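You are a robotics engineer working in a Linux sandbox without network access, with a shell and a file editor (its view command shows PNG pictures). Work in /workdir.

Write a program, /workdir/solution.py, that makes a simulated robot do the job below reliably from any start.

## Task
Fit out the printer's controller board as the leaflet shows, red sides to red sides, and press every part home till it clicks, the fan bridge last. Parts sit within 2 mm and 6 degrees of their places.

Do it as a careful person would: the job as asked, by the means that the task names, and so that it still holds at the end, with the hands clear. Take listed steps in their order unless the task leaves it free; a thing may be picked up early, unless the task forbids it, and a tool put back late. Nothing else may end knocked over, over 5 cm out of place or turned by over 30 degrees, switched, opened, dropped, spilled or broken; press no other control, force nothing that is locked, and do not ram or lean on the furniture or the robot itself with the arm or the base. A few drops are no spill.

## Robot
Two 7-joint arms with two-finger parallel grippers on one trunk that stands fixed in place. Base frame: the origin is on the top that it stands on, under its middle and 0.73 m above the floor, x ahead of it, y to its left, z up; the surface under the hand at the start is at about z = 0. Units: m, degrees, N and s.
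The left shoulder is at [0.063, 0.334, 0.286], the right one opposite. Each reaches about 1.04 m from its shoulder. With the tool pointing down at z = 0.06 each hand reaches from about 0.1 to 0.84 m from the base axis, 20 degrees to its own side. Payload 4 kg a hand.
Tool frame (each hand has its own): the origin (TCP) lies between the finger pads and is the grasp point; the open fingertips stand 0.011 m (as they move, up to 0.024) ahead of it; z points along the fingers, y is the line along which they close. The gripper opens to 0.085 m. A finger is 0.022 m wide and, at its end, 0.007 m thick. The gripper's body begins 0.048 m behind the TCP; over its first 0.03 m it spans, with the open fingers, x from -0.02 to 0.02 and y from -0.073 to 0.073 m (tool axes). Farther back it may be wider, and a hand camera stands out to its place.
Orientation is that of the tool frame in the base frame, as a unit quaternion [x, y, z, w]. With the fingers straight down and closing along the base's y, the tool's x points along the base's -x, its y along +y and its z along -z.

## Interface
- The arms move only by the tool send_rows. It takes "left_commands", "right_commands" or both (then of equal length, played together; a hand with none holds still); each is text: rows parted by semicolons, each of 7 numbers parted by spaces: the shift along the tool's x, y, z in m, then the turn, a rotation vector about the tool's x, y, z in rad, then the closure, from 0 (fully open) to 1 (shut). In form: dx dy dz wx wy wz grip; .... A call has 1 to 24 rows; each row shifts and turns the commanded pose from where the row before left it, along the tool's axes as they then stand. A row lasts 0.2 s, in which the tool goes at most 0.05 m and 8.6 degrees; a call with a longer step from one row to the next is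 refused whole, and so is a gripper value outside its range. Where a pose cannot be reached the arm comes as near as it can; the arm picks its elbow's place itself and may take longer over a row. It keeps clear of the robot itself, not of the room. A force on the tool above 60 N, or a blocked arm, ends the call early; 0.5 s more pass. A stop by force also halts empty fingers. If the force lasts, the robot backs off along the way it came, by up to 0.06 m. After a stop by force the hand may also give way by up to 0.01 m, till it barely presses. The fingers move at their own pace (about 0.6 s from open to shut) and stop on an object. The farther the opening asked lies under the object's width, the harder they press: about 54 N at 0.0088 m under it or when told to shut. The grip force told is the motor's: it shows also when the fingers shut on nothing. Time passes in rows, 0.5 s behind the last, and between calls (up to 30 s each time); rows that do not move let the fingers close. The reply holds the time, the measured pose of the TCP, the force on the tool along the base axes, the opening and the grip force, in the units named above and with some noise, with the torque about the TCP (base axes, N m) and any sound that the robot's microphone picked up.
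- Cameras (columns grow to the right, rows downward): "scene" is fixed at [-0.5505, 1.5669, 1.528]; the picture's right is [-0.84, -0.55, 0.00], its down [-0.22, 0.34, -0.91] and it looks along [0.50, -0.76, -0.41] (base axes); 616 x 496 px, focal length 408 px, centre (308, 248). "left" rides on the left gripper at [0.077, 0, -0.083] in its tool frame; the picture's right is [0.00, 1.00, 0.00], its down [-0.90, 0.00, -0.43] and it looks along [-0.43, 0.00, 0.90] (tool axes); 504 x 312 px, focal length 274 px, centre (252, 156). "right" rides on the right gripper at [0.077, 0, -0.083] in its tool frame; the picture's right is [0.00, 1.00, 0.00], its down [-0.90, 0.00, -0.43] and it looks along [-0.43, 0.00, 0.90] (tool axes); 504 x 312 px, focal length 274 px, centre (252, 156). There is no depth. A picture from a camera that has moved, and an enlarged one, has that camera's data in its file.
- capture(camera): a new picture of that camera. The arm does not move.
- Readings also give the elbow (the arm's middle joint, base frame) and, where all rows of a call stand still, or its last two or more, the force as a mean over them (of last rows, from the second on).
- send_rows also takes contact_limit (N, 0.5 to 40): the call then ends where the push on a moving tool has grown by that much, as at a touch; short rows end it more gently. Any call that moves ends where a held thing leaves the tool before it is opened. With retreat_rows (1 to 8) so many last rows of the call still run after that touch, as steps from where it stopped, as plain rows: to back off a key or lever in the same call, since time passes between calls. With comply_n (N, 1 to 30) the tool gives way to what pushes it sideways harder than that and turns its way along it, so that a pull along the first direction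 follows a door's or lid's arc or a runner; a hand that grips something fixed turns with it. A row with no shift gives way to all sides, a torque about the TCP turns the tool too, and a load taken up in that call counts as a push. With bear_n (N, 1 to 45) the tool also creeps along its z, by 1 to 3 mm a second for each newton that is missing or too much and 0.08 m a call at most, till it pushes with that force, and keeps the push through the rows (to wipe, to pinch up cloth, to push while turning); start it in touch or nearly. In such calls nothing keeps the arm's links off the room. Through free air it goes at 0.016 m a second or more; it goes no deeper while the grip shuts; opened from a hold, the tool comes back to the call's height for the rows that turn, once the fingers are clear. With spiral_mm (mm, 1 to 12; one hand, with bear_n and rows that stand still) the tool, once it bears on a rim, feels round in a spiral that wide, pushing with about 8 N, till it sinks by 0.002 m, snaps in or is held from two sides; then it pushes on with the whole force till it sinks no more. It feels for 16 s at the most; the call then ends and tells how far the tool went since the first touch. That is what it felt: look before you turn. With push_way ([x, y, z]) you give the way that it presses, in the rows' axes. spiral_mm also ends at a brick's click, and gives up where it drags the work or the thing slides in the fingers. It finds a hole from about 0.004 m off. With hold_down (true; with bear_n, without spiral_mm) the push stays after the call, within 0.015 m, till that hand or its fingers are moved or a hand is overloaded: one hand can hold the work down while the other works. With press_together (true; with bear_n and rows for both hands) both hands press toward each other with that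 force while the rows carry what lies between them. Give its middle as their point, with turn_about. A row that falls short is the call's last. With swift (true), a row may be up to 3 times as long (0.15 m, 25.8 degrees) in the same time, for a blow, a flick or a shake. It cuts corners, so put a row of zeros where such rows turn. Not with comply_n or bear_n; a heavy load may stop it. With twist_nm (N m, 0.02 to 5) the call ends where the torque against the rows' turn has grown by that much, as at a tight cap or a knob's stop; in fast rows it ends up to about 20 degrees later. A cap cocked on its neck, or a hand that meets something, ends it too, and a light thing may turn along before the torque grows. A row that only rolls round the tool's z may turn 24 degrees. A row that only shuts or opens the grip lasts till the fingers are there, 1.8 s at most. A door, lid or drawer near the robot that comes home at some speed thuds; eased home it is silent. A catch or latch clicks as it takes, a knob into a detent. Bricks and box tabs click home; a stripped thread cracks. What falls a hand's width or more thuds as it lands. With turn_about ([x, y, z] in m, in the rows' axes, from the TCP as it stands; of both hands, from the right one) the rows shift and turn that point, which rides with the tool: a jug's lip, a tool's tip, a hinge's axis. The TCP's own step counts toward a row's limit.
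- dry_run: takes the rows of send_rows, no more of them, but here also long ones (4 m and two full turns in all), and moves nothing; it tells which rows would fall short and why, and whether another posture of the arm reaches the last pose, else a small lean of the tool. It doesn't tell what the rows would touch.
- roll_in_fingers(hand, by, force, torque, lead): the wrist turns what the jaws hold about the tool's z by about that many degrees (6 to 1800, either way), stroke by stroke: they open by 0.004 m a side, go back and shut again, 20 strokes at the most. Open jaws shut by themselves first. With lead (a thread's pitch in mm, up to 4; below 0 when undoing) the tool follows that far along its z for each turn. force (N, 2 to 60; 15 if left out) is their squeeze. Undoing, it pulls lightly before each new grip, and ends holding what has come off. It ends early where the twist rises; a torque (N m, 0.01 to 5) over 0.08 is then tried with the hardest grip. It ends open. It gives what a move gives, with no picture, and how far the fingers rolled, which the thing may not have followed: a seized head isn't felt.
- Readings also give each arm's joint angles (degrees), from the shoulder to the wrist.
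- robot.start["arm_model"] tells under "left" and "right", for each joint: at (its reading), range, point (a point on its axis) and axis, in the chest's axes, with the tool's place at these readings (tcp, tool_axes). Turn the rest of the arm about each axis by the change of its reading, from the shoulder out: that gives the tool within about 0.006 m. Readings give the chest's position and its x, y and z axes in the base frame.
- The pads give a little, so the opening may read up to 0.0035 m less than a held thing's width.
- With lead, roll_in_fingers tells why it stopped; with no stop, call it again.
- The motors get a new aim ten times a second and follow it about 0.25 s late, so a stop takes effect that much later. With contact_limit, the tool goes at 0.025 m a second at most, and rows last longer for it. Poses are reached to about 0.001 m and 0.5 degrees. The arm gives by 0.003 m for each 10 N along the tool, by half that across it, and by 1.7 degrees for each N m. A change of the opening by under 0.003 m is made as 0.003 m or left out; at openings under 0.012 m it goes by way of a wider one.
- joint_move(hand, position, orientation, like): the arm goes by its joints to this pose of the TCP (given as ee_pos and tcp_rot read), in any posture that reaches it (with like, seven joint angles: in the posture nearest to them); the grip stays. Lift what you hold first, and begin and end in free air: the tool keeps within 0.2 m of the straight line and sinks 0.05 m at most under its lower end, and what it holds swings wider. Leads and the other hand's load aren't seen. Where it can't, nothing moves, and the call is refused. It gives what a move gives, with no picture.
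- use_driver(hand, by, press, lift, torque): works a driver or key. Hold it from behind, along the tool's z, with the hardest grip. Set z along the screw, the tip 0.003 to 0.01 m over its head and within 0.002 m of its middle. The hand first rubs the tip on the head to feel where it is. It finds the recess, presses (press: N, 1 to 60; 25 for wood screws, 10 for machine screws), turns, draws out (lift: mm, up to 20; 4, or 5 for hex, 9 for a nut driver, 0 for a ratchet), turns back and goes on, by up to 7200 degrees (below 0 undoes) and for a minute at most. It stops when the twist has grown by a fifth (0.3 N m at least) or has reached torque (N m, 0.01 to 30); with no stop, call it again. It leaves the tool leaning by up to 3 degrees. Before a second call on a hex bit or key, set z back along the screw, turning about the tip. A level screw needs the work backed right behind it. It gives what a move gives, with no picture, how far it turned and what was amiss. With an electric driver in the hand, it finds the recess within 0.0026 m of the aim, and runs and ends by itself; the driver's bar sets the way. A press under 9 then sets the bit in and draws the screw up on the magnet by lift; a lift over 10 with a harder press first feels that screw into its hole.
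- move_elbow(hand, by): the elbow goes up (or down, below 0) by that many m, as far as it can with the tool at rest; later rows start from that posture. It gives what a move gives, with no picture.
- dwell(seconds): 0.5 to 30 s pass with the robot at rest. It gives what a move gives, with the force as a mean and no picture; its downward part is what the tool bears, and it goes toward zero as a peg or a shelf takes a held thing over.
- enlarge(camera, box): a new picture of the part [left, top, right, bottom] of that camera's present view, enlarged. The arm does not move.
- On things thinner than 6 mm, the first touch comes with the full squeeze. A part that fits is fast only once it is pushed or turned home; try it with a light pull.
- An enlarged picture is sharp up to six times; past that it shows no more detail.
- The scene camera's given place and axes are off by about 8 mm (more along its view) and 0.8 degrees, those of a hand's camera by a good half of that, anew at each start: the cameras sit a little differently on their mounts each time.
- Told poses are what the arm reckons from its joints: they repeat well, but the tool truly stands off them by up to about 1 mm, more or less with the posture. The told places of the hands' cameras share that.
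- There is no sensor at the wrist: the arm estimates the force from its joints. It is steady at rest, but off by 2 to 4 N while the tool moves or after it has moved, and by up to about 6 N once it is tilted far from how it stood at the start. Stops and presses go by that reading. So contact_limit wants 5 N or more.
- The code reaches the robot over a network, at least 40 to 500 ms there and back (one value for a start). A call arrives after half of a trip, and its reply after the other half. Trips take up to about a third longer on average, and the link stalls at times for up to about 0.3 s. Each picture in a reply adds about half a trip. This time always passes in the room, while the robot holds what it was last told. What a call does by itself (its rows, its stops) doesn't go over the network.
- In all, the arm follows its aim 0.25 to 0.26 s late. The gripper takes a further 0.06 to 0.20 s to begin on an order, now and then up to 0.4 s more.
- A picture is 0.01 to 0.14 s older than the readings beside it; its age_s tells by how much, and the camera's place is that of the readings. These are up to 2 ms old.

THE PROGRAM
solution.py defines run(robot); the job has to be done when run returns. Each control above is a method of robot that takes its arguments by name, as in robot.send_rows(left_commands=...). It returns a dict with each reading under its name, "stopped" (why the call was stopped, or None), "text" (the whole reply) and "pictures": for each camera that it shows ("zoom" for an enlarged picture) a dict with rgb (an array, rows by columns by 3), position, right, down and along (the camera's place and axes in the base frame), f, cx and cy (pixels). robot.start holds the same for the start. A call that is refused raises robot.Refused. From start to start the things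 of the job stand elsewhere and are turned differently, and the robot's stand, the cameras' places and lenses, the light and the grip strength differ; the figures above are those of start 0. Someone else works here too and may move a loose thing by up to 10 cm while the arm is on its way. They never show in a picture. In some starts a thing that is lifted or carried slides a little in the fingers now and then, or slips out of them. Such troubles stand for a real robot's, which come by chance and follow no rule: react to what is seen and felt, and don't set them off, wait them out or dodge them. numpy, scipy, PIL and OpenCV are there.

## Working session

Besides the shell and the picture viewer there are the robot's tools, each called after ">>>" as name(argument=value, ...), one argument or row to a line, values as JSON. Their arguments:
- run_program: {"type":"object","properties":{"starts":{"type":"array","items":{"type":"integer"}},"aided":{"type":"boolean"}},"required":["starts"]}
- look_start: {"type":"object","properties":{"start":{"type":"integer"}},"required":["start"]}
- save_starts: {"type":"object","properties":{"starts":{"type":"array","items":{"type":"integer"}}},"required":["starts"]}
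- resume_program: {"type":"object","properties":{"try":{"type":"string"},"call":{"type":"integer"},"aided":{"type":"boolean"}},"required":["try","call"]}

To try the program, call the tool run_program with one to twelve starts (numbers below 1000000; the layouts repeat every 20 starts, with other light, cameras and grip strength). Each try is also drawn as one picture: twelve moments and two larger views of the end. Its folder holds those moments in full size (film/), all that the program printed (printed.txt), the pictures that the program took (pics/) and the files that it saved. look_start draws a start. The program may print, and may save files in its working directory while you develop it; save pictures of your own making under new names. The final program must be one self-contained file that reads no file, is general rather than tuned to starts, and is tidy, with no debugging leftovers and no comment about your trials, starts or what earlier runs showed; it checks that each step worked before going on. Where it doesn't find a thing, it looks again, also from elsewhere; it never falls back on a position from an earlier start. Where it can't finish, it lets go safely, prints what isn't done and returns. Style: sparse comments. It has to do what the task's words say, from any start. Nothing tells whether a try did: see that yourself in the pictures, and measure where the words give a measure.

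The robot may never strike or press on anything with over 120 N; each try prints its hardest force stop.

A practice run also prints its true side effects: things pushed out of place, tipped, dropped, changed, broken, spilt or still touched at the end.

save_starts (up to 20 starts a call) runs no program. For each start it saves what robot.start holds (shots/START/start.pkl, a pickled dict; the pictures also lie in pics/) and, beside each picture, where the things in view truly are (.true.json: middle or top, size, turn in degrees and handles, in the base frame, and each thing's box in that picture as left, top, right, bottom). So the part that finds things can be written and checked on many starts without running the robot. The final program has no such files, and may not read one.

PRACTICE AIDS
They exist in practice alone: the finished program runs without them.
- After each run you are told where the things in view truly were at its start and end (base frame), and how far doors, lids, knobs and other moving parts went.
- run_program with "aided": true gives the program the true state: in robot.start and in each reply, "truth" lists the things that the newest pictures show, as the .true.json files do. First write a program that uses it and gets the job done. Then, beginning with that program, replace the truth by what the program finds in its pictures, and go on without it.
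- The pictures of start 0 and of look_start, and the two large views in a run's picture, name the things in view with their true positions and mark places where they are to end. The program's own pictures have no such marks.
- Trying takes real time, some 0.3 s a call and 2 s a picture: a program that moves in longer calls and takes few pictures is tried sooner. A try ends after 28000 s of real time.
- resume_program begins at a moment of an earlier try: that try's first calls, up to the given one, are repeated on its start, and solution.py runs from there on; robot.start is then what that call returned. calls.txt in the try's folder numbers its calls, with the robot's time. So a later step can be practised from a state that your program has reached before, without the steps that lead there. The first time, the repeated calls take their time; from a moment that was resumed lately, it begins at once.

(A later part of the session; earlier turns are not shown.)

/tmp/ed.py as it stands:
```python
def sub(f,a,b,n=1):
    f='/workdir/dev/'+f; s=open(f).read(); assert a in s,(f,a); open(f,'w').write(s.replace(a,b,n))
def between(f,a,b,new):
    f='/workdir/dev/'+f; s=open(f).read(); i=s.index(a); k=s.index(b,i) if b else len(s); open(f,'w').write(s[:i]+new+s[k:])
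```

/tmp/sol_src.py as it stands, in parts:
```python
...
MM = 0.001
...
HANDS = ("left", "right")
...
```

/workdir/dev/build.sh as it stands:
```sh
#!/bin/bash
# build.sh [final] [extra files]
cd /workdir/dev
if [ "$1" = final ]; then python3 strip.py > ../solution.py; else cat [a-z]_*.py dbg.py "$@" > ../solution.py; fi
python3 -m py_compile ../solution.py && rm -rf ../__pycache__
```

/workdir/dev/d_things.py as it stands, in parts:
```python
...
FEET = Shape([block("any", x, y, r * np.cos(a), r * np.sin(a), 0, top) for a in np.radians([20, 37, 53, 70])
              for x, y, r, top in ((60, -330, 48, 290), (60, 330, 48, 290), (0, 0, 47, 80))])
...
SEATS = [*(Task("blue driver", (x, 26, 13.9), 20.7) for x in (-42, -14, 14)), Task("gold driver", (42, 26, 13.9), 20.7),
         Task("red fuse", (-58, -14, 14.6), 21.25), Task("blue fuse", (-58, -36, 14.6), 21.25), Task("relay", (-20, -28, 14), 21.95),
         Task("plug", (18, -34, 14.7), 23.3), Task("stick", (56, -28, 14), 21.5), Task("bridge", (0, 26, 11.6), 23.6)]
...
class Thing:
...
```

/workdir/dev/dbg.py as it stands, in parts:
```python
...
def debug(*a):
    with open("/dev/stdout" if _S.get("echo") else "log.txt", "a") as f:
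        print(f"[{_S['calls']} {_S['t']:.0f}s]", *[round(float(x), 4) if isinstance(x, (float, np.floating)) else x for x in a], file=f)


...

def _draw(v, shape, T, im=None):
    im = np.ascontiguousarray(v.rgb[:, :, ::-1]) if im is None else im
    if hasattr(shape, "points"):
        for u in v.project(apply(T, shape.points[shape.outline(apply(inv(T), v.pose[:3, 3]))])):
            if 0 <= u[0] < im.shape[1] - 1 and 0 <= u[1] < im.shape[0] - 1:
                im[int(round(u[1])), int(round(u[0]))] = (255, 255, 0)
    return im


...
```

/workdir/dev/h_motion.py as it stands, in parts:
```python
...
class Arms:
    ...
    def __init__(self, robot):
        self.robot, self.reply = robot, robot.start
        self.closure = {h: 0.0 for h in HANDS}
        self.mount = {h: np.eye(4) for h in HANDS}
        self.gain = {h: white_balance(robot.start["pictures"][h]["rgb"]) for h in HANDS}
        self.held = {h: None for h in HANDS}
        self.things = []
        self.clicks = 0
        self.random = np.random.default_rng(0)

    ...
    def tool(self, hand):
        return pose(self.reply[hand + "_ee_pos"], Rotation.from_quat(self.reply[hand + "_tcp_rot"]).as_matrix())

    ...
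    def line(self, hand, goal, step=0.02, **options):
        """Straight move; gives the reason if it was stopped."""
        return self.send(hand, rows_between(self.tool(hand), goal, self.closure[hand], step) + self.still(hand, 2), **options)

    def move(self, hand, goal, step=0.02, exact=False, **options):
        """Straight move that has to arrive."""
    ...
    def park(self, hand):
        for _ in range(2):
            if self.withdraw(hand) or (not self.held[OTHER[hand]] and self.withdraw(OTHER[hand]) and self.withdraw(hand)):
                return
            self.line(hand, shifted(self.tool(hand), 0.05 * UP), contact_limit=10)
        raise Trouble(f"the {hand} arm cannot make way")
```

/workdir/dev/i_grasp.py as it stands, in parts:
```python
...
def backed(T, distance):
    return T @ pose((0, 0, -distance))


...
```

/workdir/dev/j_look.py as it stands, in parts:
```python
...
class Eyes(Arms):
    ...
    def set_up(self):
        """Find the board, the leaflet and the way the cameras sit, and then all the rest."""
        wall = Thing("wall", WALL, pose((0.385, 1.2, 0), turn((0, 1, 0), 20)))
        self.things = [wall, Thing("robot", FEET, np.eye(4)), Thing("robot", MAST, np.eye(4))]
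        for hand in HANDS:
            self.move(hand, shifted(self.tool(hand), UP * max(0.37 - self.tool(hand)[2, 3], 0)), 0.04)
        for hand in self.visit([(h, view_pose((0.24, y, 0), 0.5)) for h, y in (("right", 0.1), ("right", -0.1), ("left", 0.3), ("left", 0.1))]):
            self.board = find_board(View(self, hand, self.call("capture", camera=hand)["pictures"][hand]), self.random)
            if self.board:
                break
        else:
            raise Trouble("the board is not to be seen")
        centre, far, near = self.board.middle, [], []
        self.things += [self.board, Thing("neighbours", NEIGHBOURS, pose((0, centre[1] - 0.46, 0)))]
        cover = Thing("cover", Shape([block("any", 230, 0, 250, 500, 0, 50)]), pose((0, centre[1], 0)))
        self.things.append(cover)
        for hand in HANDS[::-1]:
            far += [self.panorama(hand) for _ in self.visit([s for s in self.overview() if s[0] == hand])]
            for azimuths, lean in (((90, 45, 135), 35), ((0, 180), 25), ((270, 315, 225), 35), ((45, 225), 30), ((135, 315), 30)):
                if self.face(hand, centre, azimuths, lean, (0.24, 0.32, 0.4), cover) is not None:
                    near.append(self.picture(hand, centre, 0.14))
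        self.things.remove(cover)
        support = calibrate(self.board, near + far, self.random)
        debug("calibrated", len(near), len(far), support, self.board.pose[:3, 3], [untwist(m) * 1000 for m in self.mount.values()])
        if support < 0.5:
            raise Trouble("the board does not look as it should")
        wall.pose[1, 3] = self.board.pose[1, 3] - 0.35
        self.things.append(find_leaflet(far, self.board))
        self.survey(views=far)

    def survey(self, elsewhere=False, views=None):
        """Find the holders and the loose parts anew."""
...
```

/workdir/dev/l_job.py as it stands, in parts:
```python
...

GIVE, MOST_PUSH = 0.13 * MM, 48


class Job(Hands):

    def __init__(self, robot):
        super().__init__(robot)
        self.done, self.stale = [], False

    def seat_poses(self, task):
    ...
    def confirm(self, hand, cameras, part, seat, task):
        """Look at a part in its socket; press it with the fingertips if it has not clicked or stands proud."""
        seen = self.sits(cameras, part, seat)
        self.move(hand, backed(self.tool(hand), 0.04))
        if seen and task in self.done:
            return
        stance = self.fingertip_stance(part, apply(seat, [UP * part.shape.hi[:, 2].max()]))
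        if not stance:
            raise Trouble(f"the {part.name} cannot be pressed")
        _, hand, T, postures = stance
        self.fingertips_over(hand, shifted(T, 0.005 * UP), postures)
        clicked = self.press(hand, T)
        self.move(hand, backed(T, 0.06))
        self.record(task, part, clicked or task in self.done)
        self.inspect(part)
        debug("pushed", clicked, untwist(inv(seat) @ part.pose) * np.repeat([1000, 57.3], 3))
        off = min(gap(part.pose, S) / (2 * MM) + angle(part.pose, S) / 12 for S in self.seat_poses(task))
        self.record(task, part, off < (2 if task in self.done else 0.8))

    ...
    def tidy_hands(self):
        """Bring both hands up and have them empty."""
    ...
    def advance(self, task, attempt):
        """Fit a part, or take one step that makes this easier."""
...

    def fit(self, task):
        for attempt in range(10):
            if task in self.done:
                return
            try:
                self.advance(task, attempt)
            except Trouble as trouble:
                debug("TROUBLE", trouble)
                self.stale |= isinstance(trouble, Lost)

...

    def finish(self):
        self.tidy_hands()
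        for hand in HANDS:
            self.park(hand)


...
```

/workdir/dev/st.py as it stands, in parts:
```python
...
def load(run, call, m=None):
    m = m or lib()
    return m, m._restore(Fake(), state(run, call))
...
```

```bash
cd /workdir && python3 dev/lg.py 020_start13 608 655 -v | sed 's/head pan, tilt: \[[^]]*\]//' | cut -c1-200; for r in "020_start19 620 660" "020_start1 440 456" "020_start1 795 806" "020_start19 350 405"; do echo == $r; python3 dev/lg.py $r -v | grep -v "  press" | sed 's/head pan, tilt: \[[^]]*\]//' | cut -c1-230; done
```

```text
610 #36 inspect red fuse 0.9 change [ -0.1 -0.6 -0.2 -0.0 -0.4 -179.3]
610 plan red fuse [ 0.337 -0.272 0.002] 8.7 right 0.0182 0.0272 4.4031 True
614 #37 pick red fuse 0.9 change [ 0.2 -0.8 -0.2 -0.4 -0.1 -0.0]
619  reply send_rows {'contact_limit': 6}  | stopped in row 9 (right hand): contact
619 touched right 0.004 [-0.497 -0.306 1.466]
620  reply send_rows {} 
621 grip right 0.0182 0.0151 1.9 [-0.624 0.53 -1.655]
623 TROUBLE the right hand did not get hold of the red fuse
631 #38 inspect red fuse 0.8 change [ -1.1 0.0 0.1 0.4 1.7 179.3]
631 plan red fuse [ 0.337 -0.273 0.002] 7.2 left 0.0182 0.0272 2.8378 True
639 #39 pick red fuse 0.9 change [ 0.1 0.3 -0.1 -0.3 -0.0 0.1]
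644  reply send_rows {'contact_limit': 6}  | stopped in row 10 (left hand): contact
644 touched left 0.004 [-0.175 -0.005 1.333]
645  reply send_rows {} 
646 grip left 0.0182 0.0185 18.5 [-0.471 -0.039 0.215]
649 #40 held red fuse 0.8 change [-0.0 -0.3 0.1 -0.7 0.1 0.0]
649 meeting 30 12
652  reply joint_move {'hand': 'left'}  | heard: thud | stopped (left hand): the held thing left the tool
652 TROUBLE the left arm was stopped: stopped (left hand): the held thing left the tool
653  reply joint_move {'hand': 'left'} 
== 020_start19 620 660
620 aligned red fuse left half-turned
628  reply send_rows {}  | heard: snap
629  reply send_rows {} 
630  eased [ 0.14 -0.485 0.161] [ 0.7 -0.4 0.5]
634 #48 seated red fuse 0.8 change [-0.2 0.0 -0.0 -0.5 -0.0 0.1]
635  reply send_rows {} left hand out of reach, approached as far as the arm can: row 3 (row 3: the arm would meet the other arm; short by 0.013 m and 0.0 degrees) | 
636  reply send_rows {} left hand out of reach, approached as far as the arm can: row 1 (row 1: the arm would meet the other arm; short by 0.013 m and 0.0 degrees) | 
636 TROUBLE the left hand fell short
637  reply joint_move {'hand': 'left'} 
647 #49 inspect blue fuse 0.8 change [ -0.3 0.8 -0.5 0.3 1.0 179.3]
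653 #50 inspect bridge 0.6 change [-0.0 0.6 -0.4 -0.1 -0.1 0.0]
653 aside bridge [0.373 0.005 0.021] 0.2605 right 0.04 0.049 0.2394
657 #51 pick bridge 0.8 change [-0.0 -0.0 0.0 0.0 -0.0 -0.0]
== 020_start1 440 456
443  reply send_rows {}  | heard: snap
444  reply send_rows {} 
445  eased [ 0.549 -0.16 -0.035] [ 1.5 -1.1 1.9]
449 #36 seated gold driver 0.7 change [ 0.0 0.3 -0.2 0.5 0.3 0.1]
450  reply send_rows {} right hand out of reach, approached as far as the arm can: row 2 (row 2: the arm would meet the other arm; short by 0.006 m and 0.0 degrees) | 
451  reply send_rows {} right hand out of reach, approached as far as the arm can: row 1 (row 1: the arm would meet the other arm; short by 0.019 m and 0.0 degrees) | 
451 TROUBLE the right hand fell short
452  reply joint_move {'hand': 'left'} 
== 020_start1 795 806
795  reply send_rows {}  | heard: snap
796  reply send_rows {} 
797  eased [-0.443 0.26 0.128] [-0.5 0.7 0.7]
801 #71 seated plug 0.7 change [ 0.1 0.1 -0.1 0.8 -0.1 -0.0]
802  reply send_rows {} right hand out of reach, approached as far as the arm can: row 2 (row 2: the arm would meet the other arm; short by 0.02 m and 0.0 degrees) | 
803  reply send_rows {} right hand out of reach, approached as far as the arm can: row 1 (row 1: the arm would meet the other arm; short by 0.019 m and 0.0 degrees) | 
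803 TROUBLE the right hand fell short
804  reply joint_move {'hand': 'left'} 
== 020_start19 350 405
351 #25 seated blue driver 0.8 change [ 0.0 0.2 -0.2 0.3 0.5 -0.2]
359 #26 inspect red fuse 0.8 change [ 0.4 -0.0 -0.4 -0.2 0.5 0.4]
359 aside red fuse [ 0.268 -0.092 0.014] 17.0044 right 0.0124 0.0215 15.2306
363 #27 pick red fuse 0.8 change [ 0.2 -0.0 -0.0 -0.4 -0.1 0.0]
368  reply send_rows {'contact_limit': 6}  | stopped in row 9 (right hand): contact
368 touched right 0.004 [-0.287 -0.463 1.748]
369  reply send_rows {} 
370 grip right 0.0124 0.0122 18.9 [-0.735 -0.231 0.636]
373 #28 held red fuse 0.8 change [ 0.3 0.1 0.1 -0.0 -0.3 0.7]
374 lay red fuse right [ 0.348 -0.142 0.003]
386 keyed 375.641 265.8958
386 #29 inspect gold driver 0.8 change [ 0.5 -1.1 -0.5 0.4 -0.4 -0.3 ]
386 plan gold driver [0.147 0.121 0.007] 5.0 right 0.0203 0.0293 13.5262 True
390 #30 pick gold driver 0.8 change [ 0.1 -0.1 0.2 -0.2 -0.3 0.0]
396 grip right 0.0203 0.0205 20.0 [ 0.328 0.163 -0.393]
399 #31 held gold driver 0.8 change [ 0.0 0.0 0.1 0.1 -0.1 0.0]
399 meeting 44 12
401  reply joint_move {'hand': 'right'}  | stopped (right hand): the held thing left the tool
401 TROUBLE the right arm was stopped: stopped (right hand): the held thing left the tool
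402  reply send_rows {} 
```

```bash
cd /workdir && cat dev/st.py && cat > /tmp/tr.py <<'E'
import pickle,sys,numpy as np
np.set_printoptions(precision=1,suppress=True,linewidth=200)
run,lo,hi,h=sys.argv[1],int(sys.argv[2]),int(sys.argv[3]),sys.argv[4]
f=open(f'/workdir/runs/{run}/states.pkl','rb')
while True:
    try: n,s=pickle.load(f)
    except EOFError: break
    if lo<=n<=hi:
        r=s['reply']; print(n,r['time_s'],np.array(r[h+'_ee_pos'])*1000,r[h+'_wrist_force'],r[h+'_opening'],r[h+'_gripper_force'])
E
python3 /tmp/tr.py 020_start13 616 623 right; python3 /tmp/tr.py 020_start13 641 647 left;python3 /tmp/tr.py 020_start13 738 744 right; python3 /tmp/tr.py 020_start13 814 820 right; sed -n '618,622p' runs/020_start13/calls.txt | cut -c1-400
```

```text
"""offline: load(run, call) -> (namespace, job);  cli: st.py RUN CALL probe.py -> solution.py"""
import sys, glob, pickle, base64
def source():
    return "".join(open(f).read() for f in sorted(glob.glob('/workdir/dev/[a-z]_*.py')) + ['/workdir/dev/dbg.py'])
def state(run, call):
    found = None
    with open(f'/workdir/runs/{run}/states.pkl', 'rb') as f:
        while True:
            try: n, s = pickle.load(f)
            except EOFError: return found
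            if n <= call: found = s
class Fake:
    offline = True
    start = {}
    class Refused(Exception): pass
def lib():
    import types
    m = types.ModuleType('sol'); open('/tmp/sol_src.py','w').write(source()); exec(compile(source(), '/tmp/sol_src.py', 'exec'), m.__dict__); return m
def load(run, call, m=None):
    m = m or lib()
    return m, m._restore(Fake(), state(run, call))
if __name__ == '__main__':
    run, call, probe = sys.argv[1], int(sys.argv[2]), sys.argv[3]
    s = base64.b64encode(pickle.dumps(state(run, call))).decode()
    open('/workdir/solution.py', 'w').write(source() + open(probe).read() + f'''

def run(robot):
    import base64
    _S["calls"] = {call}
    probe(_restore(robot, _pickle.loads(base64.b64decode("{s}"))))
''')
616 1073.3 [ 347.5 -276.8   43.8] [1.1, 1.3, 1.1] 0.0269 0.1
617 1074.5 [ 347.5 -276.    43.6] [0.4, -0.2, -0.6] 0.0269 0.1
618 1075.7 [ 347.6 -276.9   44.9] [0.7, 0.8, -1.5] 0.0269 0.1
619 1078.1 [ 346.6 -276.6   24.6] [-0.9, 0.4, 2.0] 0.0269 0.0
620 1079.3 [ 346.7 -276.6   25.6] [0.9, 0.6, 0.2] 0.0269 0.0
621 1080.7 [ 347.3 -276.    27.7] [0.1, 1.0, 4.1] 0.0151 1.9
622 1082.7 [ 347.5 -276.    28. ] [0.0, -0.4, -0.8] 0.0269 0.0
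623 1084.2 [ 349.  -278.1   82.9] [-0.4, 1.8, -0.8] 0.0269 0.0
641 1126.0 [ 346.2 -277.6   44.1] [1.6, -1.9, 1.0] 0.0276 0.1
642 1127.2 [ 346.4 -277.8   42.8] [1.8, -1.8, 1.1] 0.0276 0.3
643 1128.3 [ 346.1 -278.3   43.9] [1.7, -1.6, 0.6] 0.0276 0.0
644 1130.8 [ 345.5 -277.3   24.2] [1.9, -0.1, 2.9] 0.0276 0.0
645 1132.0 [ 345.8 -277.5   25.3] [2.2, -0.6, 1.9] 0.0276 0.0
646 1133.4 [ 345.8 -277.5   25.3] [2.1, -0.5, 1.7] 0.0185 18.5
647 1135.0 [ 345.9 -277.1   40.3] [2.2, 0.2, 1.2] 0.0185 18.4
738 1314.2 [ 293.  -232.8   43.9] [0.6, 0.4, 0.0] 0.0276 0.1
739 1315.4 [ 293.3 -232.7   43.7] [0.0, 0.6, -0.4] 0.0276 0.1
740 1316.5 [ 293.3 -232.7   43.6] [0.6, 1.7, 0.0] 0.0276 0.0
741 1318.9 [ 292.6 -231.6   24.3] [-1.0, 0.6, -0.2] 0.0276 0.0
742 1320.0 [ 292.3 -231.7   25.4] [-0.4, 0.0, -1.2] 0.0276 0.0
743 1321.4 [ 292.3 -231.8   25.3] [-0.4, -0.2, -1.1] 0.0185 22.4
744 1323.2 [ 292.3 -231.8   39.8] [0.0, 2.1, -2.1] 0.0185 22.4
814 1444.2 [178.7 160.4  43.9] [-0.3, 0.0, 1.3] 0.0271 0.1
815 1445.4 [179.7 160.3  43.9] [0.0, 0.0, -0.1] 0.0271 0.1
816 1446.6 [179.7 161.3  43.8] [-0.2, 0.3, -0.1] 0.0271 0.0
817 1449.1 [179.5 159.3  24.3] [-0.1, -0.5, 3.3] 0.0271 0.0
818 1450.3 [179.7 159.6  25.4] [-0.4, -0.1, 1.2] 0.0271 0.0
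819 1452.0 [179.7 159.7  25.5] [-0.4, -0.1, 1.2] 0.0185 22.5
820 1453.6 [179.6 159.4  40.7] [-0.1, 0.8, -1.2] 0.0185 21.7
618 1075.7 s send_rows
619 1078.1 s send_rows
620 1079.3 s send_rows
621 1080.7 s send_rows
622 1082.7 s send_rows
```

```bash
cd /workdir/dev && cat ed.py && python3 - <<'E'
from ed import *
sub('l_job.py','''        self.move(hand, backed(self.tool(hand), 0.04))
        if seen and''','''        self.line(hand, backed(self.tool(hand), 0.04))
        if seen and''')
between('l_job.py','    def fit(self, task):','    def finish(self):','''    def persist(self, step, finished, tries):
        for attempt in range(tries):
            if finished():
                break
            try:
                step(attempt)
            except SETBACKS as setback:
                debug_trouble(setback)
                self.stale |= isinstance(setback, Lost)
                self.reason = str(setback)
        return finished()

    def fit(self, task):
        self.persist(functools.partial(self.advance, task), lambda: task in self.done, 10)

    def work(self):
        if not self.persist(self.set_up, lambda: self.ready, 3):
            return
        for task in SEATS[:-1] * 2:
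            self.fit(task)
        if len(self.done) == len(SEATS) - 1:
            self.fit(SEATS[-1])

''')
E
tail -32 l_job.py; cat a_geom.py | head -20
```

```text
def sub(f,a,b,n=1):
    f='/workdir/dev/'+f; s=open(f).read(); assert a in s,(f,a); open(f,'w').write(s.replace(a,b,n))
def between(f,a,b,new):
    f='/workdir/dev/'+f; s=open(f).read(); i=s.index(a); k=s.index(b,i) if b else len(s); open(f,'w').write(s[:i]+new+s[k:])
            except SETBACKS as setback:
                debug_trouble(setback)
                self.stale |= isinstance(setback, Lost)
                self.reason = str(setback)
        return finished()

    def fit(self, task):
        self.persist(functools.partial(self.advance, task), lambda: task in self.done, 10)

    def work(self):
        if not self.persist(self.set_up, lambda: self.ready, 3):
            return
        for task in SEATS[:-1] * 2:
            self.fit(task)
        if len(self.done) == len(SEATS) - 1:
            self.fit(SEATS[-1])

    def finish(self):
        self.tidy_hands()
        for hand in HANDS:
            self.park(hand)


def run(robot):
    job = Job(robot)
    for step in (job.work, job.finish):
        try:
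            step()
        except Trouble as trouble:
            print("Stopped:", trouble)
    missing = [task.name for task in SEATS if task not in job.done]
    print("Not fitted: " + ", ".join(missing) if missing else "All parts are fitted.")
import collections
import functools
import itertools

import cv2
import numpy as np
from scipy.spatial import ConvexHull
from scipy.spatial.transform import Rotation

MM = 0.001
UP = np.array([0.0, 0.0, 1.0])


# ---------------------------------------------------------------- poses (4 x 4 matrices)

def pose(p=(0, 0, 0), R=np.eye(3)):
    T = np.eye(4)
    T[:3, :3], T[:3, 3] = R, p
    return T
```

```bash
cd /workdir/dev && cat g_find.py
```

```text
# ---------------------------------------------------------------- finding the things of the job

REACHES = (2, 1.6, 1.2, 1, 0.8, 0.6, 0.45, 0.3)
ANY_TURN = Rotation.random(1500, random_state=1).as_matrix()
SPOT_HUES = {"red": ("blue driver", "gold driver", "red fuse", "relay"), "gold": ("blue driver", "gold driver", "relay", "stick"),
             "green": ("gold driver", "plug"), "blue": ("blue driver", "blue fuse"), "purple": ("blue driver",)}


@functools.cache
def resting_turns(shape):
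    """For each broad face of a shape's hull, the turns in which the shape lies on it."""
    hull = ConvexHull(shape.corners)
    corners, normals = shape.corners[hull.simplices], hull.equations[:, :3]
    areas = np.linalg.norm(np.cross(corners[:, 1] - corners[:, 0], corners[:, 2] - corners[:, 0]), axis=1) / 2
    areas, faces = (normals @ normals.T > 0.999) @ areas, []
    for i in np.argsort(-areas):
        if areas[i] > 10 * MM ** 2 and all(normals[i] @ n < 0.985 for n in faces):
            faces.append(normals[i])
    faces = [n for n in faces if np.abs(n).max() > 0.95]
    return [np.array([turn(UP, yaw) @ Rotation.align_vectors(-UP, n)[0].as_matrix() for yaw in range(0, 360, 12)]) for n in faces]


def placed(turns, local, points):
    """Poses with the given turns that put a point of the shape at the given points."""
    poses = np.tile(np.eye(4), (len(turns), 1, 1))
    poses[:, :3, :3], poses[:, :3, 3] = turns, points - turns @ local
    return poses


def resting(shape, low=-0.0005, high=0.024):
    def settle(poses):
        lowest = (poses[:, 2, :3] @ shape.corners.T).min(1) + poses[:, 2, 3]
        poses[:, 2, 3] += np.clip(lowest, low, high) - lowest
        return poses
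    return settle


def showing(views, point, radius=0.008):
    """The views in which a point is well inside and not behind a finger."""
    return [v for v in views if v.inside(v.project(point), radius * v.f / np.linalg.norm(point - v.pose[:3, 3])) and not v.hidden(point[None])[0]]


def guesses(shape, point, hue, scans, random):
    """Poses, lying on a face or at any slant, in which a shape would explain a coloured spot and what is round it."""
    tinted = np.array([c == hue or (c, hue) == ("pin", "gold") for c in shape.colours])
    local = np.average((shape.lo + shape.hi)[tinted] / 2, 0, np.prod(shape.hi - shape.lo, 1)[tinted]) if tinted.any() else shape.middle
    settle, found = resting(shape), []
    for turns in resting_turns(shape):
        seeds = placed(np.tile(turns, (12, 1, 1)), local, point + random.normal(0, 0.003, (12 * len(turns), 3)))
        seeds[::2] = resting(shape, 0, 0)(seeds[::2])
        poses, scores = search(shape, settle(seeds), scans, [(12, 12, 2.5, 7), (5, 20, 1.6, 4), (3, 24, 0.7, 3)], random, LEVEL + [0, 0, 1, 0, 0, 0], settle=settle)
        found += zip(scores[:2], poses)
    seeds = placed(ANY_TURN, local, point + random.normal(0, 0.002, (len(ANY_TURN), 3)))
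    poses, scores = search(shape, settle(seeds), scans, [(50, 12, 3, 14), (24, 20, 2, 9), (12, 24, 1.2, 5), (8, 24, 0.6, 3)], random, settle=settle)
    return sorted(found + list(zip(scores[:4], poses)), key=lambda f: -f[0])


def refine(shape, poses, scans, others=(), wander=0.6):
    """Edge fit from several poses; gives the best pose, its edge support and its colour score for each view."""
    results = []
    for T in poses:
        T, support = fit_edges(shape, T, [s.view for s in scans], REACHES, others=others, wander=wander)
        results.append((T, support, sum(s.score(shape, T[None], 0.3, 400)[0] for s in scans) / sum(s.trust for s in scans)))
    return max(results, key=lambda r: merit(*r[1:]))


def merit(support, score):
    return 300 * support + score


def nearby(things, point, reach=0.03):
    return [(t.shape, t.pose) for t in things if t.shape.distance(apply(inv(t.pose), point[None]))[0] < reach]


def identify(names, point, hue, scans, things, random):
    """The part, of those named, that is best seen at a spot: name, pose, edge support, colour score."""
    tries = {name: guesses(SHAPES[name], point, hue, scans, random) for name in names}
    best, results = max(found[0][0] for found in tries.values()), []
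    for name, found in tries.items():
        poses = [T for score, T in found[:8] if score > best - 0.25 * abs(best) - 30 * len(scans)]
        if poses:
            results.append((name, *refine(SHAPES[name], poses, scans, nearby(things, point))))
    return max(results, key=lambda r: merit(*r[2:]))


def bench_grid(board, z, cell):
    x, y = np.meshgrid(np.arange(-0.08, 0.5, cell), board.pose[1, 3] + np.arange(-0.4, 0.4, cell), indexing="ij")
    return np.dstack([x, y, np.full_like(x, z)])


def from_above(scan, image, grid):
    pixels = (scan.cells(scan.view.project(grid)) - 0.5).astype(np.float32)
    return cv2.remap(image.astype(np.float32), pixels[..., 0], pixels[..., 1], cv2.INTER_LINEAR)


def find_spots(scans, board):
    """Coloured spots that the known things do not explain, as (strength, point, hue); the strongest first."""
    grids, heat = np.array([bench_grid(board, z, 0.002) for z in (0.005, 0.013, 0.021, 0.032)]), 0
    for scan in scans:
        extra = [np.maximum(scan.member[COLOURS.index(c)] - np.maximum(scan.known, scan.member[COLOURS.index("orange")]), 0) for c in SPOT_HUES]
        heat = heat + np.array([[cv2.GaussianBlur(from_above(scan, image, grid), (0, 0), 1.5) for grid in grids] for image in extra]) ** 2
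    spots = []
    while len(spots) < 40 and heat.max() > 0.12:
        k, *cell = np.unravel_index(heat.argmax(), heat.shape)
        spots.append((heat.max(), grids[tuple(cell)], list(SPOT_HUES)[k]))
        heat[k] *= np.linalg.norm(grids[0, ..., :2] - spots[-1][1][:2], axis=2) > 0.014
    return spots


def find_parts(spots, zooms, things, random):
    """The parts that explain the spots, given the enlargements taken at each stance; the surest first."""
    found = []
    for strength, point, hue in spots:
        known = things + [t for _, t in found]
        views = [min(some, key=lambda v: np.abs(v.project(point) / v.size - 0.5).max()) for some in (showing(z, point, 0.012) for z in zooms) if some]
        scans = [Scan(view, known, point) for view in views]
        left = [scan.unexplained(point, hue) for scan in scans]
        if sum(left) < 0.25:
            continue
        for scan, share in zip(scans, left):
            scan.trust = np.clip(1.5 * share / max(left), 0.1, 1)
        name, T, support, score = identify(SPOT_HUES[hue], point, hue, scans, known, random)
        debug("spot", point, hue, round(float(strength), 2), np.round(left, 2), name, support, score)
        part = Thing(name, SHAPES[name], T)
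        if support > (0.5 if score > 12 else 0.7) and merit(support, score) > 190 and not nearby(things, part.middle, 0):
            found.append((merit(support, score), part))
    return [thing for _, thing in sorted(found, key=lambda f: -f[0])]


def level_poses(xs, ys, yaws, base=np.eye(3)):
    return np.array([pose((x, y, 0), R) for R in [turn(UP, yaw) @ base for yaw in yaws] for x in xs for y in ys])


def find_board(view, random):
    seeds = level_poses(np.arange(0.14, 0.42, 0.008), np.arange(-0.3, 0.5, 0.008), (-100, -90, -80))
    poses, scores = search(BOARD, seeds, [Scan(view)], [(40, 20, 4, 4), (10, 30, 2, 2), (4, 30, 1, 1)], random, LEVEL, 300)
    debug("board", poses[0][:3, 3], scores[0])
    return Thing("board", BOARD, poses[0]) if scores[0] > 500 else None


def calibrate(board, views, random):
    """Find the board's pose together with the way each camera sits on its hand."""
    for view in views:
        seeds = np.array([shifted(board.pose, (x * MM, y * MM, 0)) for x in range(-22, 23, 2) for y in range(-22, 23, 2)])
        T = search(BOARD, seeds, [Scan(view)], [(6, 20, 2, 1), (3, 24, 1, 0.5), (2, 24, 0.5, 0.2)], random, LEVEL, 1200)[0][0]
        view.nudge = untwist(inv(view.pose) @ board.pose @ inv(T) @ view.pose)
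    board.pose, support = fit_edges(BOARD, board.pose, views, (2, 2, 1.5, 1.5, 1, 1, 1, 0.7, 0.7, 0.5, 0.5, 0.4, 0.3, 0.3), (20, 20, 0.5, 0.1, 0.1, 5), wander=0.4, calibrate=True)
    return support


def find_leaflet(views, board):
    """Its foot is a long step from table to paper behind the board; its ends are steps along its leaning face."""
    def steps(T, along, across, axis):
        grid, total = apply(T, along[:, None] + across), 0
        for view, level in zip(views, levels):
            image = cv2.remap(level, np.float32(view.project(grid)), None, cv2.INTER_LINEAR)
            image[(image == 0) | view.hidden(grid.reshape(-1, 3)).reshape(image.shape)] = np.nan
            rise = np.nan_to_num(image[4:] - image[:-4])
            total = total + np.clip(rise, -0.3, 0.3).mean(1)
        return along[2:-2, axis], cv2.blur(total, (1, 3)).ravel()

    tries, levels = [], [np.log(view.rgb.max(2) + np.float32(20)) for view in views]
    for yaw in range(-8, 9, 2):
        T = pose(board.pose[:3, 3], turn(UP, yaw))
        x, rise = steps(T, np.arange(0.09, 0.28, 0.002)[:, None] * [1, 0, 0], np.arange(-0.17, 0.17, 0.005)[:, None] * [0, 1, 0], 0)
        tries.append((rise.max(), T @ pose((x[rise.argmax()], 0, 0), turn((0, 1, 0), 20))))
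    T = max(tries, key=lambda t: t[0])[1]
    y, rise = steps(T, np.arange(-0.31, 0.31, 0.002)[:, None] * [0, 1, 0], np.arange(0.005, 0.08, 0.004)[:, None] * UP, 1)
    return Thing("leaflet", LEAFLET, shifted(T @ pose((0, y[(rise[:-210] - rise[210:]).argmax()] + 0.21, 0)), (-0.003, 0, 0)))


def find_holders(scans, board, random):
    holders = []
    seeds = level_poses(np.arange(0.05, 0.42, 0.025), board.pose[1, 3] + np.arange(-0.4, 0.401, 0.025), range(0, 180, 20))
    for _ in HOLDERS:
        poses, scores = search(HOLDERS[0], seeds, scans, [(20, 20, 10, 8), (6, 30, 4, 4), (3, 30, 1.5, 1.5)], random, LEVEL, 200)
        debug("holder", scores[0], poses[0][:3, 3])
        if scores[0] < 2000:
            break
        near = [s.view for s in scans]
        fits = [(*fit_edges(shape, poses[0] @ pose(R=turn(UP, yaw)), near, (4, 3, 2, 1.5, 1, 0.7), (5, 5, 0.1, 0.1, 0.1, 5)), shape)
                for shape in HOLDERS for yaw in (0, 180)]
        T, _, shape = max(fits, key=lambda f: f[1])
        holders.append(Thing("holder", shape, T))
        for scan in scans:
            scan.add(shape, T)
    return holders


def find_bridge(scans, board):
    """The fan is a dark ring between a lighter hub and a lighter frame; the deck's edges tell which way it points."""
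    grid, r = bench_grid(board, 0.043, 0.002), np.hypot(*np.indices((25, 25)) - 12) * 2
    zones = [np.float32(zone / zone.sum()) for zone in ((r > 10) & (r < 17), r < 6.5, (r > 19.5) & (r < 24))]
    heat = 0
    for scan in scans:
        level = np.log(scan.rgb.max(2) + 20)
        valid = cv2.erode(from_above(scan, scan.depth > (0.045 - scan.eye[2]) / np.minimum(scan.rays[..., 2], -0.01), grid), np.uint8(r < 20)) > 0.9
        image = from_above(scan, level, grid)
        ring, hub, rim = (cv2.filter2D(image, -1, zone) for zone in zones)
        spread = np.sqrt(np.maximum(cv2.filter2D(image ** 2, -1, zones[0]) - ring ** 2, 0))
        heat = heat + valid * np.maximum(np.minimum(hub, rim) - ring - 0.4 * spread, 0)
    heat, best = cv2.GaussianBlur(heat, (0, 0), 0.8), (None, 0.0)
    for _ in range(3):
        point = grid[np.unravel_index(heat.argmax(), heat.shape)]
        views = showing([s.view for s in scans], point, 0.015)
        if heat.max() > 0.05 and views:
            tries = [fit_edges(SHAPES["bridge"], pose(point * [1, 1, 0], turn(UP, yaw)), views, (4, 3, 2, 1), (3, 3, 1, 0.3, 0.3, 8)) for yaw in range(0, 180, 8)]
            result = fit_edges(SHAPES["bridge"], max(tries, key=lambda t: t[1])[0], views, REACHES, (3, 3, 3, 3, 3, 3))
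            best = max(best, result, key=lambda b: b[1])
        heat = heat * (np.linalg.norm(grid - point, axis=2) > 0.02)
    if best[1] < 0.45:
        return []
    for scan in scans:
        scan.add(SHAPES["bridge"], best[0])
    return [Thing("bridge", SHAPES["bridge"], best[0])]
```

```bash
cd /workdir/dev && python3 - <<'E'
from ed import *
sub('l_job.py','''GIVE, MOST_PUSH = 0.13 * MM, 48
''','''GIVE, MOST_PUSH = 0.13 * MM, 48
# A picture with nothing to fit in it shows up as one of the latter two.
SETBACKS = (Trouble, ValueError, IndexError)
''')
sub('l_job.py','''        self.done, self.stale = [], False
''','''        self.done, self.stale, self.setback = [], False, None
''')
between('l_job.py','    def persist(self',None,'''    def persist(self, step, tries):
        """Repeat a step till it tells that it is done."""
        for attempt in range(tries):
            try:
                if step(attempt):
                    return True
            except SETBACKS as setback:
                debug_trouble(setback)
                self.setback = setback
                self.stale |= isinstance(setback, Lost)
        return False

    def fit(self, task):
        return self.persist(lambda attempt: task in self.done or self.advance(task, attempt), 10)

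    def finish(self):
        self.tidy_hands()
        for hand in HANDS:
            self.park(hand)
        return True

    def work(self):
        if self.persist(lambda _: self.set_up(), 3):
            for task in SEATS[:-1] * 2:
                self.fit(task)
            if len(self.done) == len(SEATS) - 1:
                self.fit(SEATS[-1])
        self.persist(lambda _: self.finish(), 3)


def run(robot):
    job = Job(robot)
    job.work()
    missing = ", ".join(task.name for task in SEATS if task not in job.done)
    print(f"Not fitted: {missing}. Last setback: {job.setback}." if missing else "All parts are fitted.")
''')
sub('j_look.py','''        self.things = [wall, Thing("robot", FEET''','''        self.mount = {h: np.eye(4) for h in HANDS}
        self.things = [wall, Thing("robot", FEET''')
sub('j_look.py','''        self.survey(views=far)
''','''        self.survey(views=far)
        return True
''')
sub('dbg.py','''def _draw(''','''def debug_trouble(e):
    import traceback
    debug("TROUBLE", e if isinstance(e, Trouble) else "BUG " + traceback.format_exc())


def _draw(''')
E
grep -n "mount" *_*.py | cut -c1-160; ./build.sh
```

```text
e_edges.py:11:        self.hand, self.mounts, self.rgb, self.f = hand, arms.mount, picture["rgb"], picture["f"]
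e_edges.py:22:        return self.told @ self.mounts[self.hand]
e_edges.py:100:            views[0].mounts[hand] = views[0].mounts[hand] @ twist(change)
h_motion.py:25:        self.mount = {h: np.eye(4) for h in HANDS}
j_look.py:24:        x, y, z = apply(inv(self.tool(hand) @ CAMERA @ self.mount[hand]), point)
j_look.py:97:        self.mount = {h: np.eye(4) for h in HANDS}
j_look.py:118:        debug("calibrated", len(near), len(far), support, self.board.pose[:3, 3], [untwist(m) * 1000 for m in self.mount.values()])
```

>>> run_program(
  starts=[2,3,10,15,17],
)

```text
start 2: the program ran to its end; ended at 5331 s after 3587 calls; force stops 0; side effects: none; picture: runs/021_start2/film.png
truly, at the start (base frame, m): blue motor driver middle [0.397, 0.259, 0.007], turned -35.0 degrees; gold motor driver middle [0.335, 0.251, 0.007], turned 121.0 degrees; green terminal plug middle [0.384, 0.334, 0.007], turned 128.0 degrees; memory stick middle [0.284, 0.391, 0.028], turned -90.0 degrees; fan bridge middle [0.076, 0.158, 0.022], turned -52.0 degrees; controller leaflet middle [0.522, 0.161, 0.133], turned -90.0 degrees; fuse holder middle [0.285, -0.015, 0.008], turned -90.0 degrees; driver holder middle [0.229, 0.391, 0.008], turned -90.0 degrees; gearbox leaflet middle [0.731, 0.195, 0.133], turned 90.0 degrees
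truly, at the end (base frame, m): blue motor driver middle [0.286, 0.217, 0.025], turned -90.0 degrees; blue motor driver middle [0.335, -0.376, 0.01], turned -71.0 degrees; blue motor driver middle [0.286, 0.189, 0.025], turned -90.0 degrees; gold motor driver middle [0.286, 0.133, 0.025], turned -90.0 degrees; grey relay middle [0.232, 0.195, 0.029], turned -90.0 degrees; green terminal plug middle [0.226, 0.157, 0.025], turned -90.0 degrees; memory stick middle [0.232, 0.119, 0.032], turned 90.0 degrees; fan bridge middle [0.076, 0.158, 0.022], turned -52.0 degrees; driver holder middle [0.229, 0.391, 0.008], turned -90.0 degrees
Not fitted: blue driver, bridge. Last setback: the right arm cannot make way.

start 3: the program ran to its end; ended at 3943 s after 1872 calls; force stops 0; side effects: none; picture: runs/021_start3/film.png
truly, at the start (base frame, m): blue motor driver middle [0.111, -0.056, 0.007], turned -135.0 degrees; blue motor driver middle [0.153, 0.152, 0.007], turned -102.0 degrees; blue motor driver middle [0.375, -0.146, 0.007], turned -77.0 degrees; gold motor driver middle [0.196, 0.247, 0.007], turned -50.0 degrees; grey relay middle [0.049, -0.174, 0.008], turned -71.0 degrees; green terminal plug middle [0.18, -0.131, 0.007], turned 11.0 degrees; memory stick middle [0.34, 0.165, 0.028], turned -90.0 degrees; fan bridge middle [0.363, 0.023, 0.022], turned -82.0 degrees; controller leaflet middle [0.529, -0.025, 0.133], turned -90.0 degrees; fuse holder middle [0.285, -0.215, 0.008], turned -90.0 degrees; driver holder middle [0.285, 0.165, 0.008], turned -90.0 degrees; gearbox leaflet middle [0.731, -0.005, 0.133], turned 90.0 degrees; new drive gear middle [0.25, -0.455, 0.01], turned -90.0 degrees
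truly, at the end (base frame, m): blue motor driver middle [0.286, -0.039, 0.025], turned -90.0 degrees; blue motor driver middle [0.286, 0.017, 0.025], turned -90.0 degrees; blue motor driver middle [0.286, -0.011, 0.025], turned -90.0 degrees; gold motor driver middle [0.286, -0.067, 0.025], turned -90.0 degrees; grey relay middle [0.022, 0.067, 0.008], turned -92.0 degrees; green terminal plug middle [0.226, -0.043, 0.025], turned 90.0 degrees; memory stick middle [0.232, -0.081, 0.032], turned -89.0 degrees; fan bridge middle [0.363, 0.023, 0.022], turned -82.0 degrees; feed knob middle [0.28, -0.605, 0.087], turned -90.0 degrees; black thumb nut middle [0.28, -0.566, 0.083], turned -90.0 degrees; extruder cover middle [0.28, -0.605, 0.072], turned -90.0 degrees; extruder leaflet middle [0.529, -0.605, 0.133], turned -90.0 degrees; new drive gear middle [0.25, -0.455, 0.01], turned -90.0 degrees; red scrap tray middle [0.3, -0.795, 0.012], turned -90.0 degrees
Not fitted: relay, bridge. Last setback: the right hand did not get hold of the relay.

start 10: the program ran to its end; ended at 2058 s after 1026 calls; force stops 0; side effects: none; picture: runs/021_start10/film.png
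truly, at the start (base frame, m): blue motor driver middle [0.282, 0.218, 0.008], turned 116.0 degrees; blue motor driver middle [0.169, -0.058, 0.007], turned -29.0 degrees; blue motor driver middle [0.074, 0.19, 0.007], turned 78.0 degrees; gold motor driver middle [0.115, 0.067, 0.007], turned 112.0 degrees; red fuse middle [0.086, 0.086, 0.002], turned -40.0 degrees; grey relay middle [0.079, -0.09, 0.008], turned 66.0 degrees; green terminal plug middle [0.296, -0.327, 0.007], turned -111.0 degrees; memory stick middle [0.352, 0.162, 0.028], turned -89.0 degrees; fan bridge middle [0.28, -0.114, 0.022], turned -152.0 degrees; controller leaflet middle [0.486, -0.053, 0.133], turned -90.0 degrees; driver holder middle [0.297, 0.161, 0.008], turned -89.0 degrees; gearbox leaflet middle [0.731, -0.005, 0.133], turned 90.0 degrees; fuse holder middle [0.261, -0.265, 0.008], turned -91.0 degrees
truly, at the end (base frame, m): blue motor driver middle [0.286, -0.039, 0.025], turned -90.0 degrees; blue motor driver middle [0.286, -0.011, 0.025], turned -90.0 degrees; blue motor driver middle [0.286, 0.017, 0.025], turned -90.0 degrees; gold motor driver middle [0.286, -0.067, 0.025], turned -90.0 degrees; red fuse middle [0.246, 0.033, 0.024], turned 90.0 degrees; blue fuse middle [0.224, 0.033, 0.024], turned 90.0 degrees; grey relay middle [0.232, -0.005, 0.029], turned -90.0 degrees; green terminal plug middle [0.226, -0.043, 0.025], turned 90.0 degrees; memory stick middle [0.232, -0.081, 0.032], turned -90.0 degrees; fan bridge middle [0.286, -0.025, 0.033], turned 90.0 degrees; feed knob middle [0.28, -0.605, 0.087], turned -90.0 degrees; black thumb nut middle [0.28, -0.566, 0.083], turned -90.0 degrees; extruder cover middle [0.28, -0.605, 0.072], turned -90.0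 degrees; extruder leaflet middle [0.528, -0.605, 0.133], turned -90.0 degrees; new drive gear middle [0.25, -0.455, 0.01], turned -90.0 degrees
All parts are fitted.

start 15: the program ran to its end; ended at 2543 s after 1198 calls; force stops 0; side effects: none; picture: runs/021_start15/film.png
truly, at the start (base frame, m): blue motor driver middle [0.15, 0.128, 0.007], turned -72.0 degrees; blue motor driver middle [0.324, 0.392, 0.007], turned -106.0 degrees; blue motor driver middle [0.402, 0.321, 0.007], turned 14.0 degrees; gold motor driver middle [0.38, 0.083, 0.007], turned 29.0 degrees; red fuse middle [0.152, -0.024, 0.002], turned 38.0 degrees; blue fuse middle [0.104, -0.056, 0.002], turned -34.0 degrees; grey relay middle [0.139, 0.263, 0.008], turned -159.0 degrees; green terminal plug middle [0.147, 0.211, 0.007], turned -21.0 degrees; memory stick middle [0.266, 0.371, 0.028], turned -106.0 degrees; fan bridge middle [0.38, 0.175, 0.022], turned -90.0 degrees; fuse holder middle [0.285, -0.015, 0.008], turned -90.0 degrees; controller leaflet middle [0.515, 0.214, 0.133], turned -89.0 degrees; driver holder middle [0.213, 0.386, 0.008], turned -106.0 degrees; new drive gear middle [0.25, -0.255, 0.01], turned -90.0 degrees
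truly, at the end (base frame, m): blue motor driver middle [0.286, 0.217, 0.025], turned -90.0 degrees; blue motor driver middle [0.286, 0.189, 0.025], turned -90.0 degrees; blue motor driver middle [0.286, 0.161, 0.025], turned -90.0 degrees; gold motor driver middle [0.286, 0.133, 0.025], turned -90.0 degrees; red fuse middle [0.246, 0.233, 0.024], turned 90.0 degrees; blue fuse middle [0.224, 0.233, 0.024], turned -90.0 degrees; grey relay middle [0.232, 0.195, 0.029], turned -90.0 degrees; green terminal plug middle [0.226, 0.157, 0.025], turned 90.0 degrees; memory stick middle [0.232, 0.119, 0.032], turned 90.0 degrees; fan bridge middle [0.286, 0.175, 0.033], turned -90.0 degrees; feed knob middle [0.28, -0.405, 0.087], turned -90.0 degrees; extruder cover middle [0.28, -0.405, 0.072], turned -90.0 degrees; red scrap tray middle [0.3, -0.595, 0.012], turned -90.0 degrees; black thumb nut middle [0.28, -0.366, 0.083], turned -90.0 degrees; extruder leaflet middle [0.529, -0.405, 0.133], turned -90.0 degrees; driver holder middle [0.213, 0.386, 0.008], turned -106.0 degrees
All parts are fitted.

start 17: the program ran to its end; ended at 4657 s after 3171 calls; force stops 0; side effects: none; picture: runs/021_start17/film.png
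truly, at the start (base frame, m): blue motor driver middle [0.282, 0.277, 0.007], turned 87.0 degrees; blue motor driver middle [0.173, 0.155, 0.007], turned -83.0 degrees; blue motor driver middle [0.135, 0.058, 0.007], turned -25.0 degrees; gold motor driver middle [0.141, 0.107, 0.007], turned 101.0 degrees; red fuse middle [0.405, -0.157, 0.002], turned -12.0 degrees; blue fuse middle [0.161, -0.075, 0.002], turned 2.0 degrees; grey relay middle [0.369, 0.037, 0.008], turned -89.0 degrees; green terminal plug middle [0.108, -0.014, 0.007], turned 22.0 degrees; memory stick middle [0.346, 0.152, 0.028], turned -94.0 degrees; fan bridge middle [0.299, -0.096, 0.022], turned 35.0 degrees; controller leaflet middle [0.529, -0.025, 0.133], turned -90.0 degrees; driver holder middle [0.291, 0.155, 0.008], turned -94.0 degrees; fuse holder middle [0.285, -0.215, 0.008], turned -90.0 degrees
truly, at the end (base frame, m): blue motor driver middle [0.286, -0.011, 0.025], turned -90.0 degrees; blue motor driver middle [0.286, 0.017, 0.025], turned -90.0 degrees; blue motor driver middle [0.286, -0.039, 0.025], turned -90.0 degrees; gold motor driver middle [0.286, -0.067, 0.025], turned -91.0 degrees; grey relay middle [0.232, -0.005, 0.029], turned -90.0 degrees; green terminal plug middle [0.226, -0.043, 0.025], turned -90.0 degrees; memory stick middle [0.232, -0.081, 0.032], turned -89.0 degrees; fan bridge middle [0.179, 0.27, 0.022], turned 48.0 degrees; feed knob middle [0.28, -0.605, 0.087], turned -90.0 degrees; black thumb nut middle [0.28, -0.566, 0.083], turned -90.0 degrees; extruder cover middle [0.28, -0.605, 0.072], turned -90.0 degrees; extruder leaflet middle [0.528, -0.605, 0.133], turned -90.0 degrees; new drive gear middle [0.25, -0.455, 0.01], turned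 -90.0 degrees; red scrap tray middle [0.3, -0.795, 0.012], turned -90.0 degrees
Not fitted: red fuse, bridge. Last setback: no red fuse is to be seen.
```

```bash
cd /workdir && cat > dev/sm.sh <<'E'
#!/bin/bash
python3 /workdir/dev/lg.py "$@" | grep -v keyed | sed 's/head pan, tilt: \[[^]]*\]//' | grep -vE "reply (send_rows|joint_move|dwell) \{[^}]*\} *$" | grep -vE "seated|: contact$|touched|179\.|held thing left the tool$" | cut -c1-${W:-190}
E
chmod +x dev/sm.sh; dev/sm.sh 021_start2 0 1900
```

```text
109 #1 survey bridge[75,158,22] plug[384,334,7] red fu[159,11,4] relay[165,148,8] gold d[334,251,8] blue f[209,194,17] stick[285,392,18] blue d[397,259,8] blue d[160,387,13] blue d[231,36,12
118 plan blue driver [0.397 0.259 0.007] 6.2 left 0.0203 0.0293 13.7398 True
197 plan blue driver [0.231 0.035 0.01 ] 6.4 right 0.0203 0.0293 37.1847 True
280 #13 survey bridge[75,158,22] plug[384,334,8] red fu[159,11,4] stick[284,392,25] gold d[335,251,8] relay[165,148,9] blue f[209,194,18] blue d[160,387,13]
287 aside blue driver [0.161 0.388 0.012] 2.8136 right 0.0203 0.0263 2.7061
289 TROUBLE no way for the right arm
295 plan blue driver [0.16 0.388 0.012] 9.2 right 0.0203 0.0293 2.1643 True
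298 TROUBLE no way for the right arm
305 aside blue driver [0.161 0.388 0.012] 4.0905 left 0.0203 0.0293 27.84
321 lay blue driver left [0.279 0.51 0.009]
334 #19 inspect blue driver 0.5 change [ -0.9 -3.8 -5.5 -59.7 -19.1 1.3]
334 TROUBLE the blue driver is not where it was
405 #20 survey bridge[75,158,22] plug[384,334,8] red fu[159,11,4] stick[283,391,28] blue d[272,523,6] relay[165,148,8] gold d[334,251,8] blue f[209,194,17]
412 plan blue driver [0.273 0.522 0.007] 6.0 left 0.0203 0.0293 1.1827 True
658 #29 survey bridge[76,159,21] plug[384,334,7] stick[283,391,27] relay[165,149,8] red fu[159,11,2] gold d[335,252,7] blue f[209,195,16]
658 TROUBLE no blue driver is to be seen
825 #30 survey bridge[76,158,21] plug[384,334,7] stick[284,391,27] relay[165,149,7] red fu[159,11,1] gold d[335,252,6] blue f[209,195,16]
825 TROUBLE no blue driver is to be seen
977 #31 survey bridge[76,158,22] plug[385,334,7] relay[165,149,9] stick[284,391,27] red fu[159,11,3] gold d[335,252,7] blue f[209,194,15]
977 TROUBLE no blue driver is to be seen
1164 #32 survey bridge[75,158,22] plug[385,335,7] stick[284,391,27] relay[165,149,8] red fu[159,11,2] gold d[335,252,7] blue f[209,195,16]
1164 TROUBLE no blue driver is to be seen
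1322 #33 survey bridge[75,158,22] plug[384,334,7] relay[165,149,8] red fu[158,11,2] gold d[335,251,7] stick[284,391,27] blue f[209,194,16]
1322 TROUBLE no blue driver is to be seen
1463 #34 survey bridge[76,158,22] plug[384,334,6] stick[284,391,27] relay[165,149,8] blue f[209,194,16] gold d[335,252,6] red fu[158,11,1]
1463 TROUBLE no blue driver is to be seen
1613 #35 survey bridge[76,159,22] plug[385,334,7] relay[165,148,8] stick[284,391,27] red fu[159,11,3] blue f[209,194,15] gold d[335,251,7]
1613 TROUBLE no blue driver is to be seen
1766 #36 survey bridge[76,158,22] plug[385,334,7] relay[165,148,8] stick[283,391,27] red fu[159,11,3] gold d[335,251,7] blue f[209,194,16]
1766 TROUBLE no blue driver is to be seen
```

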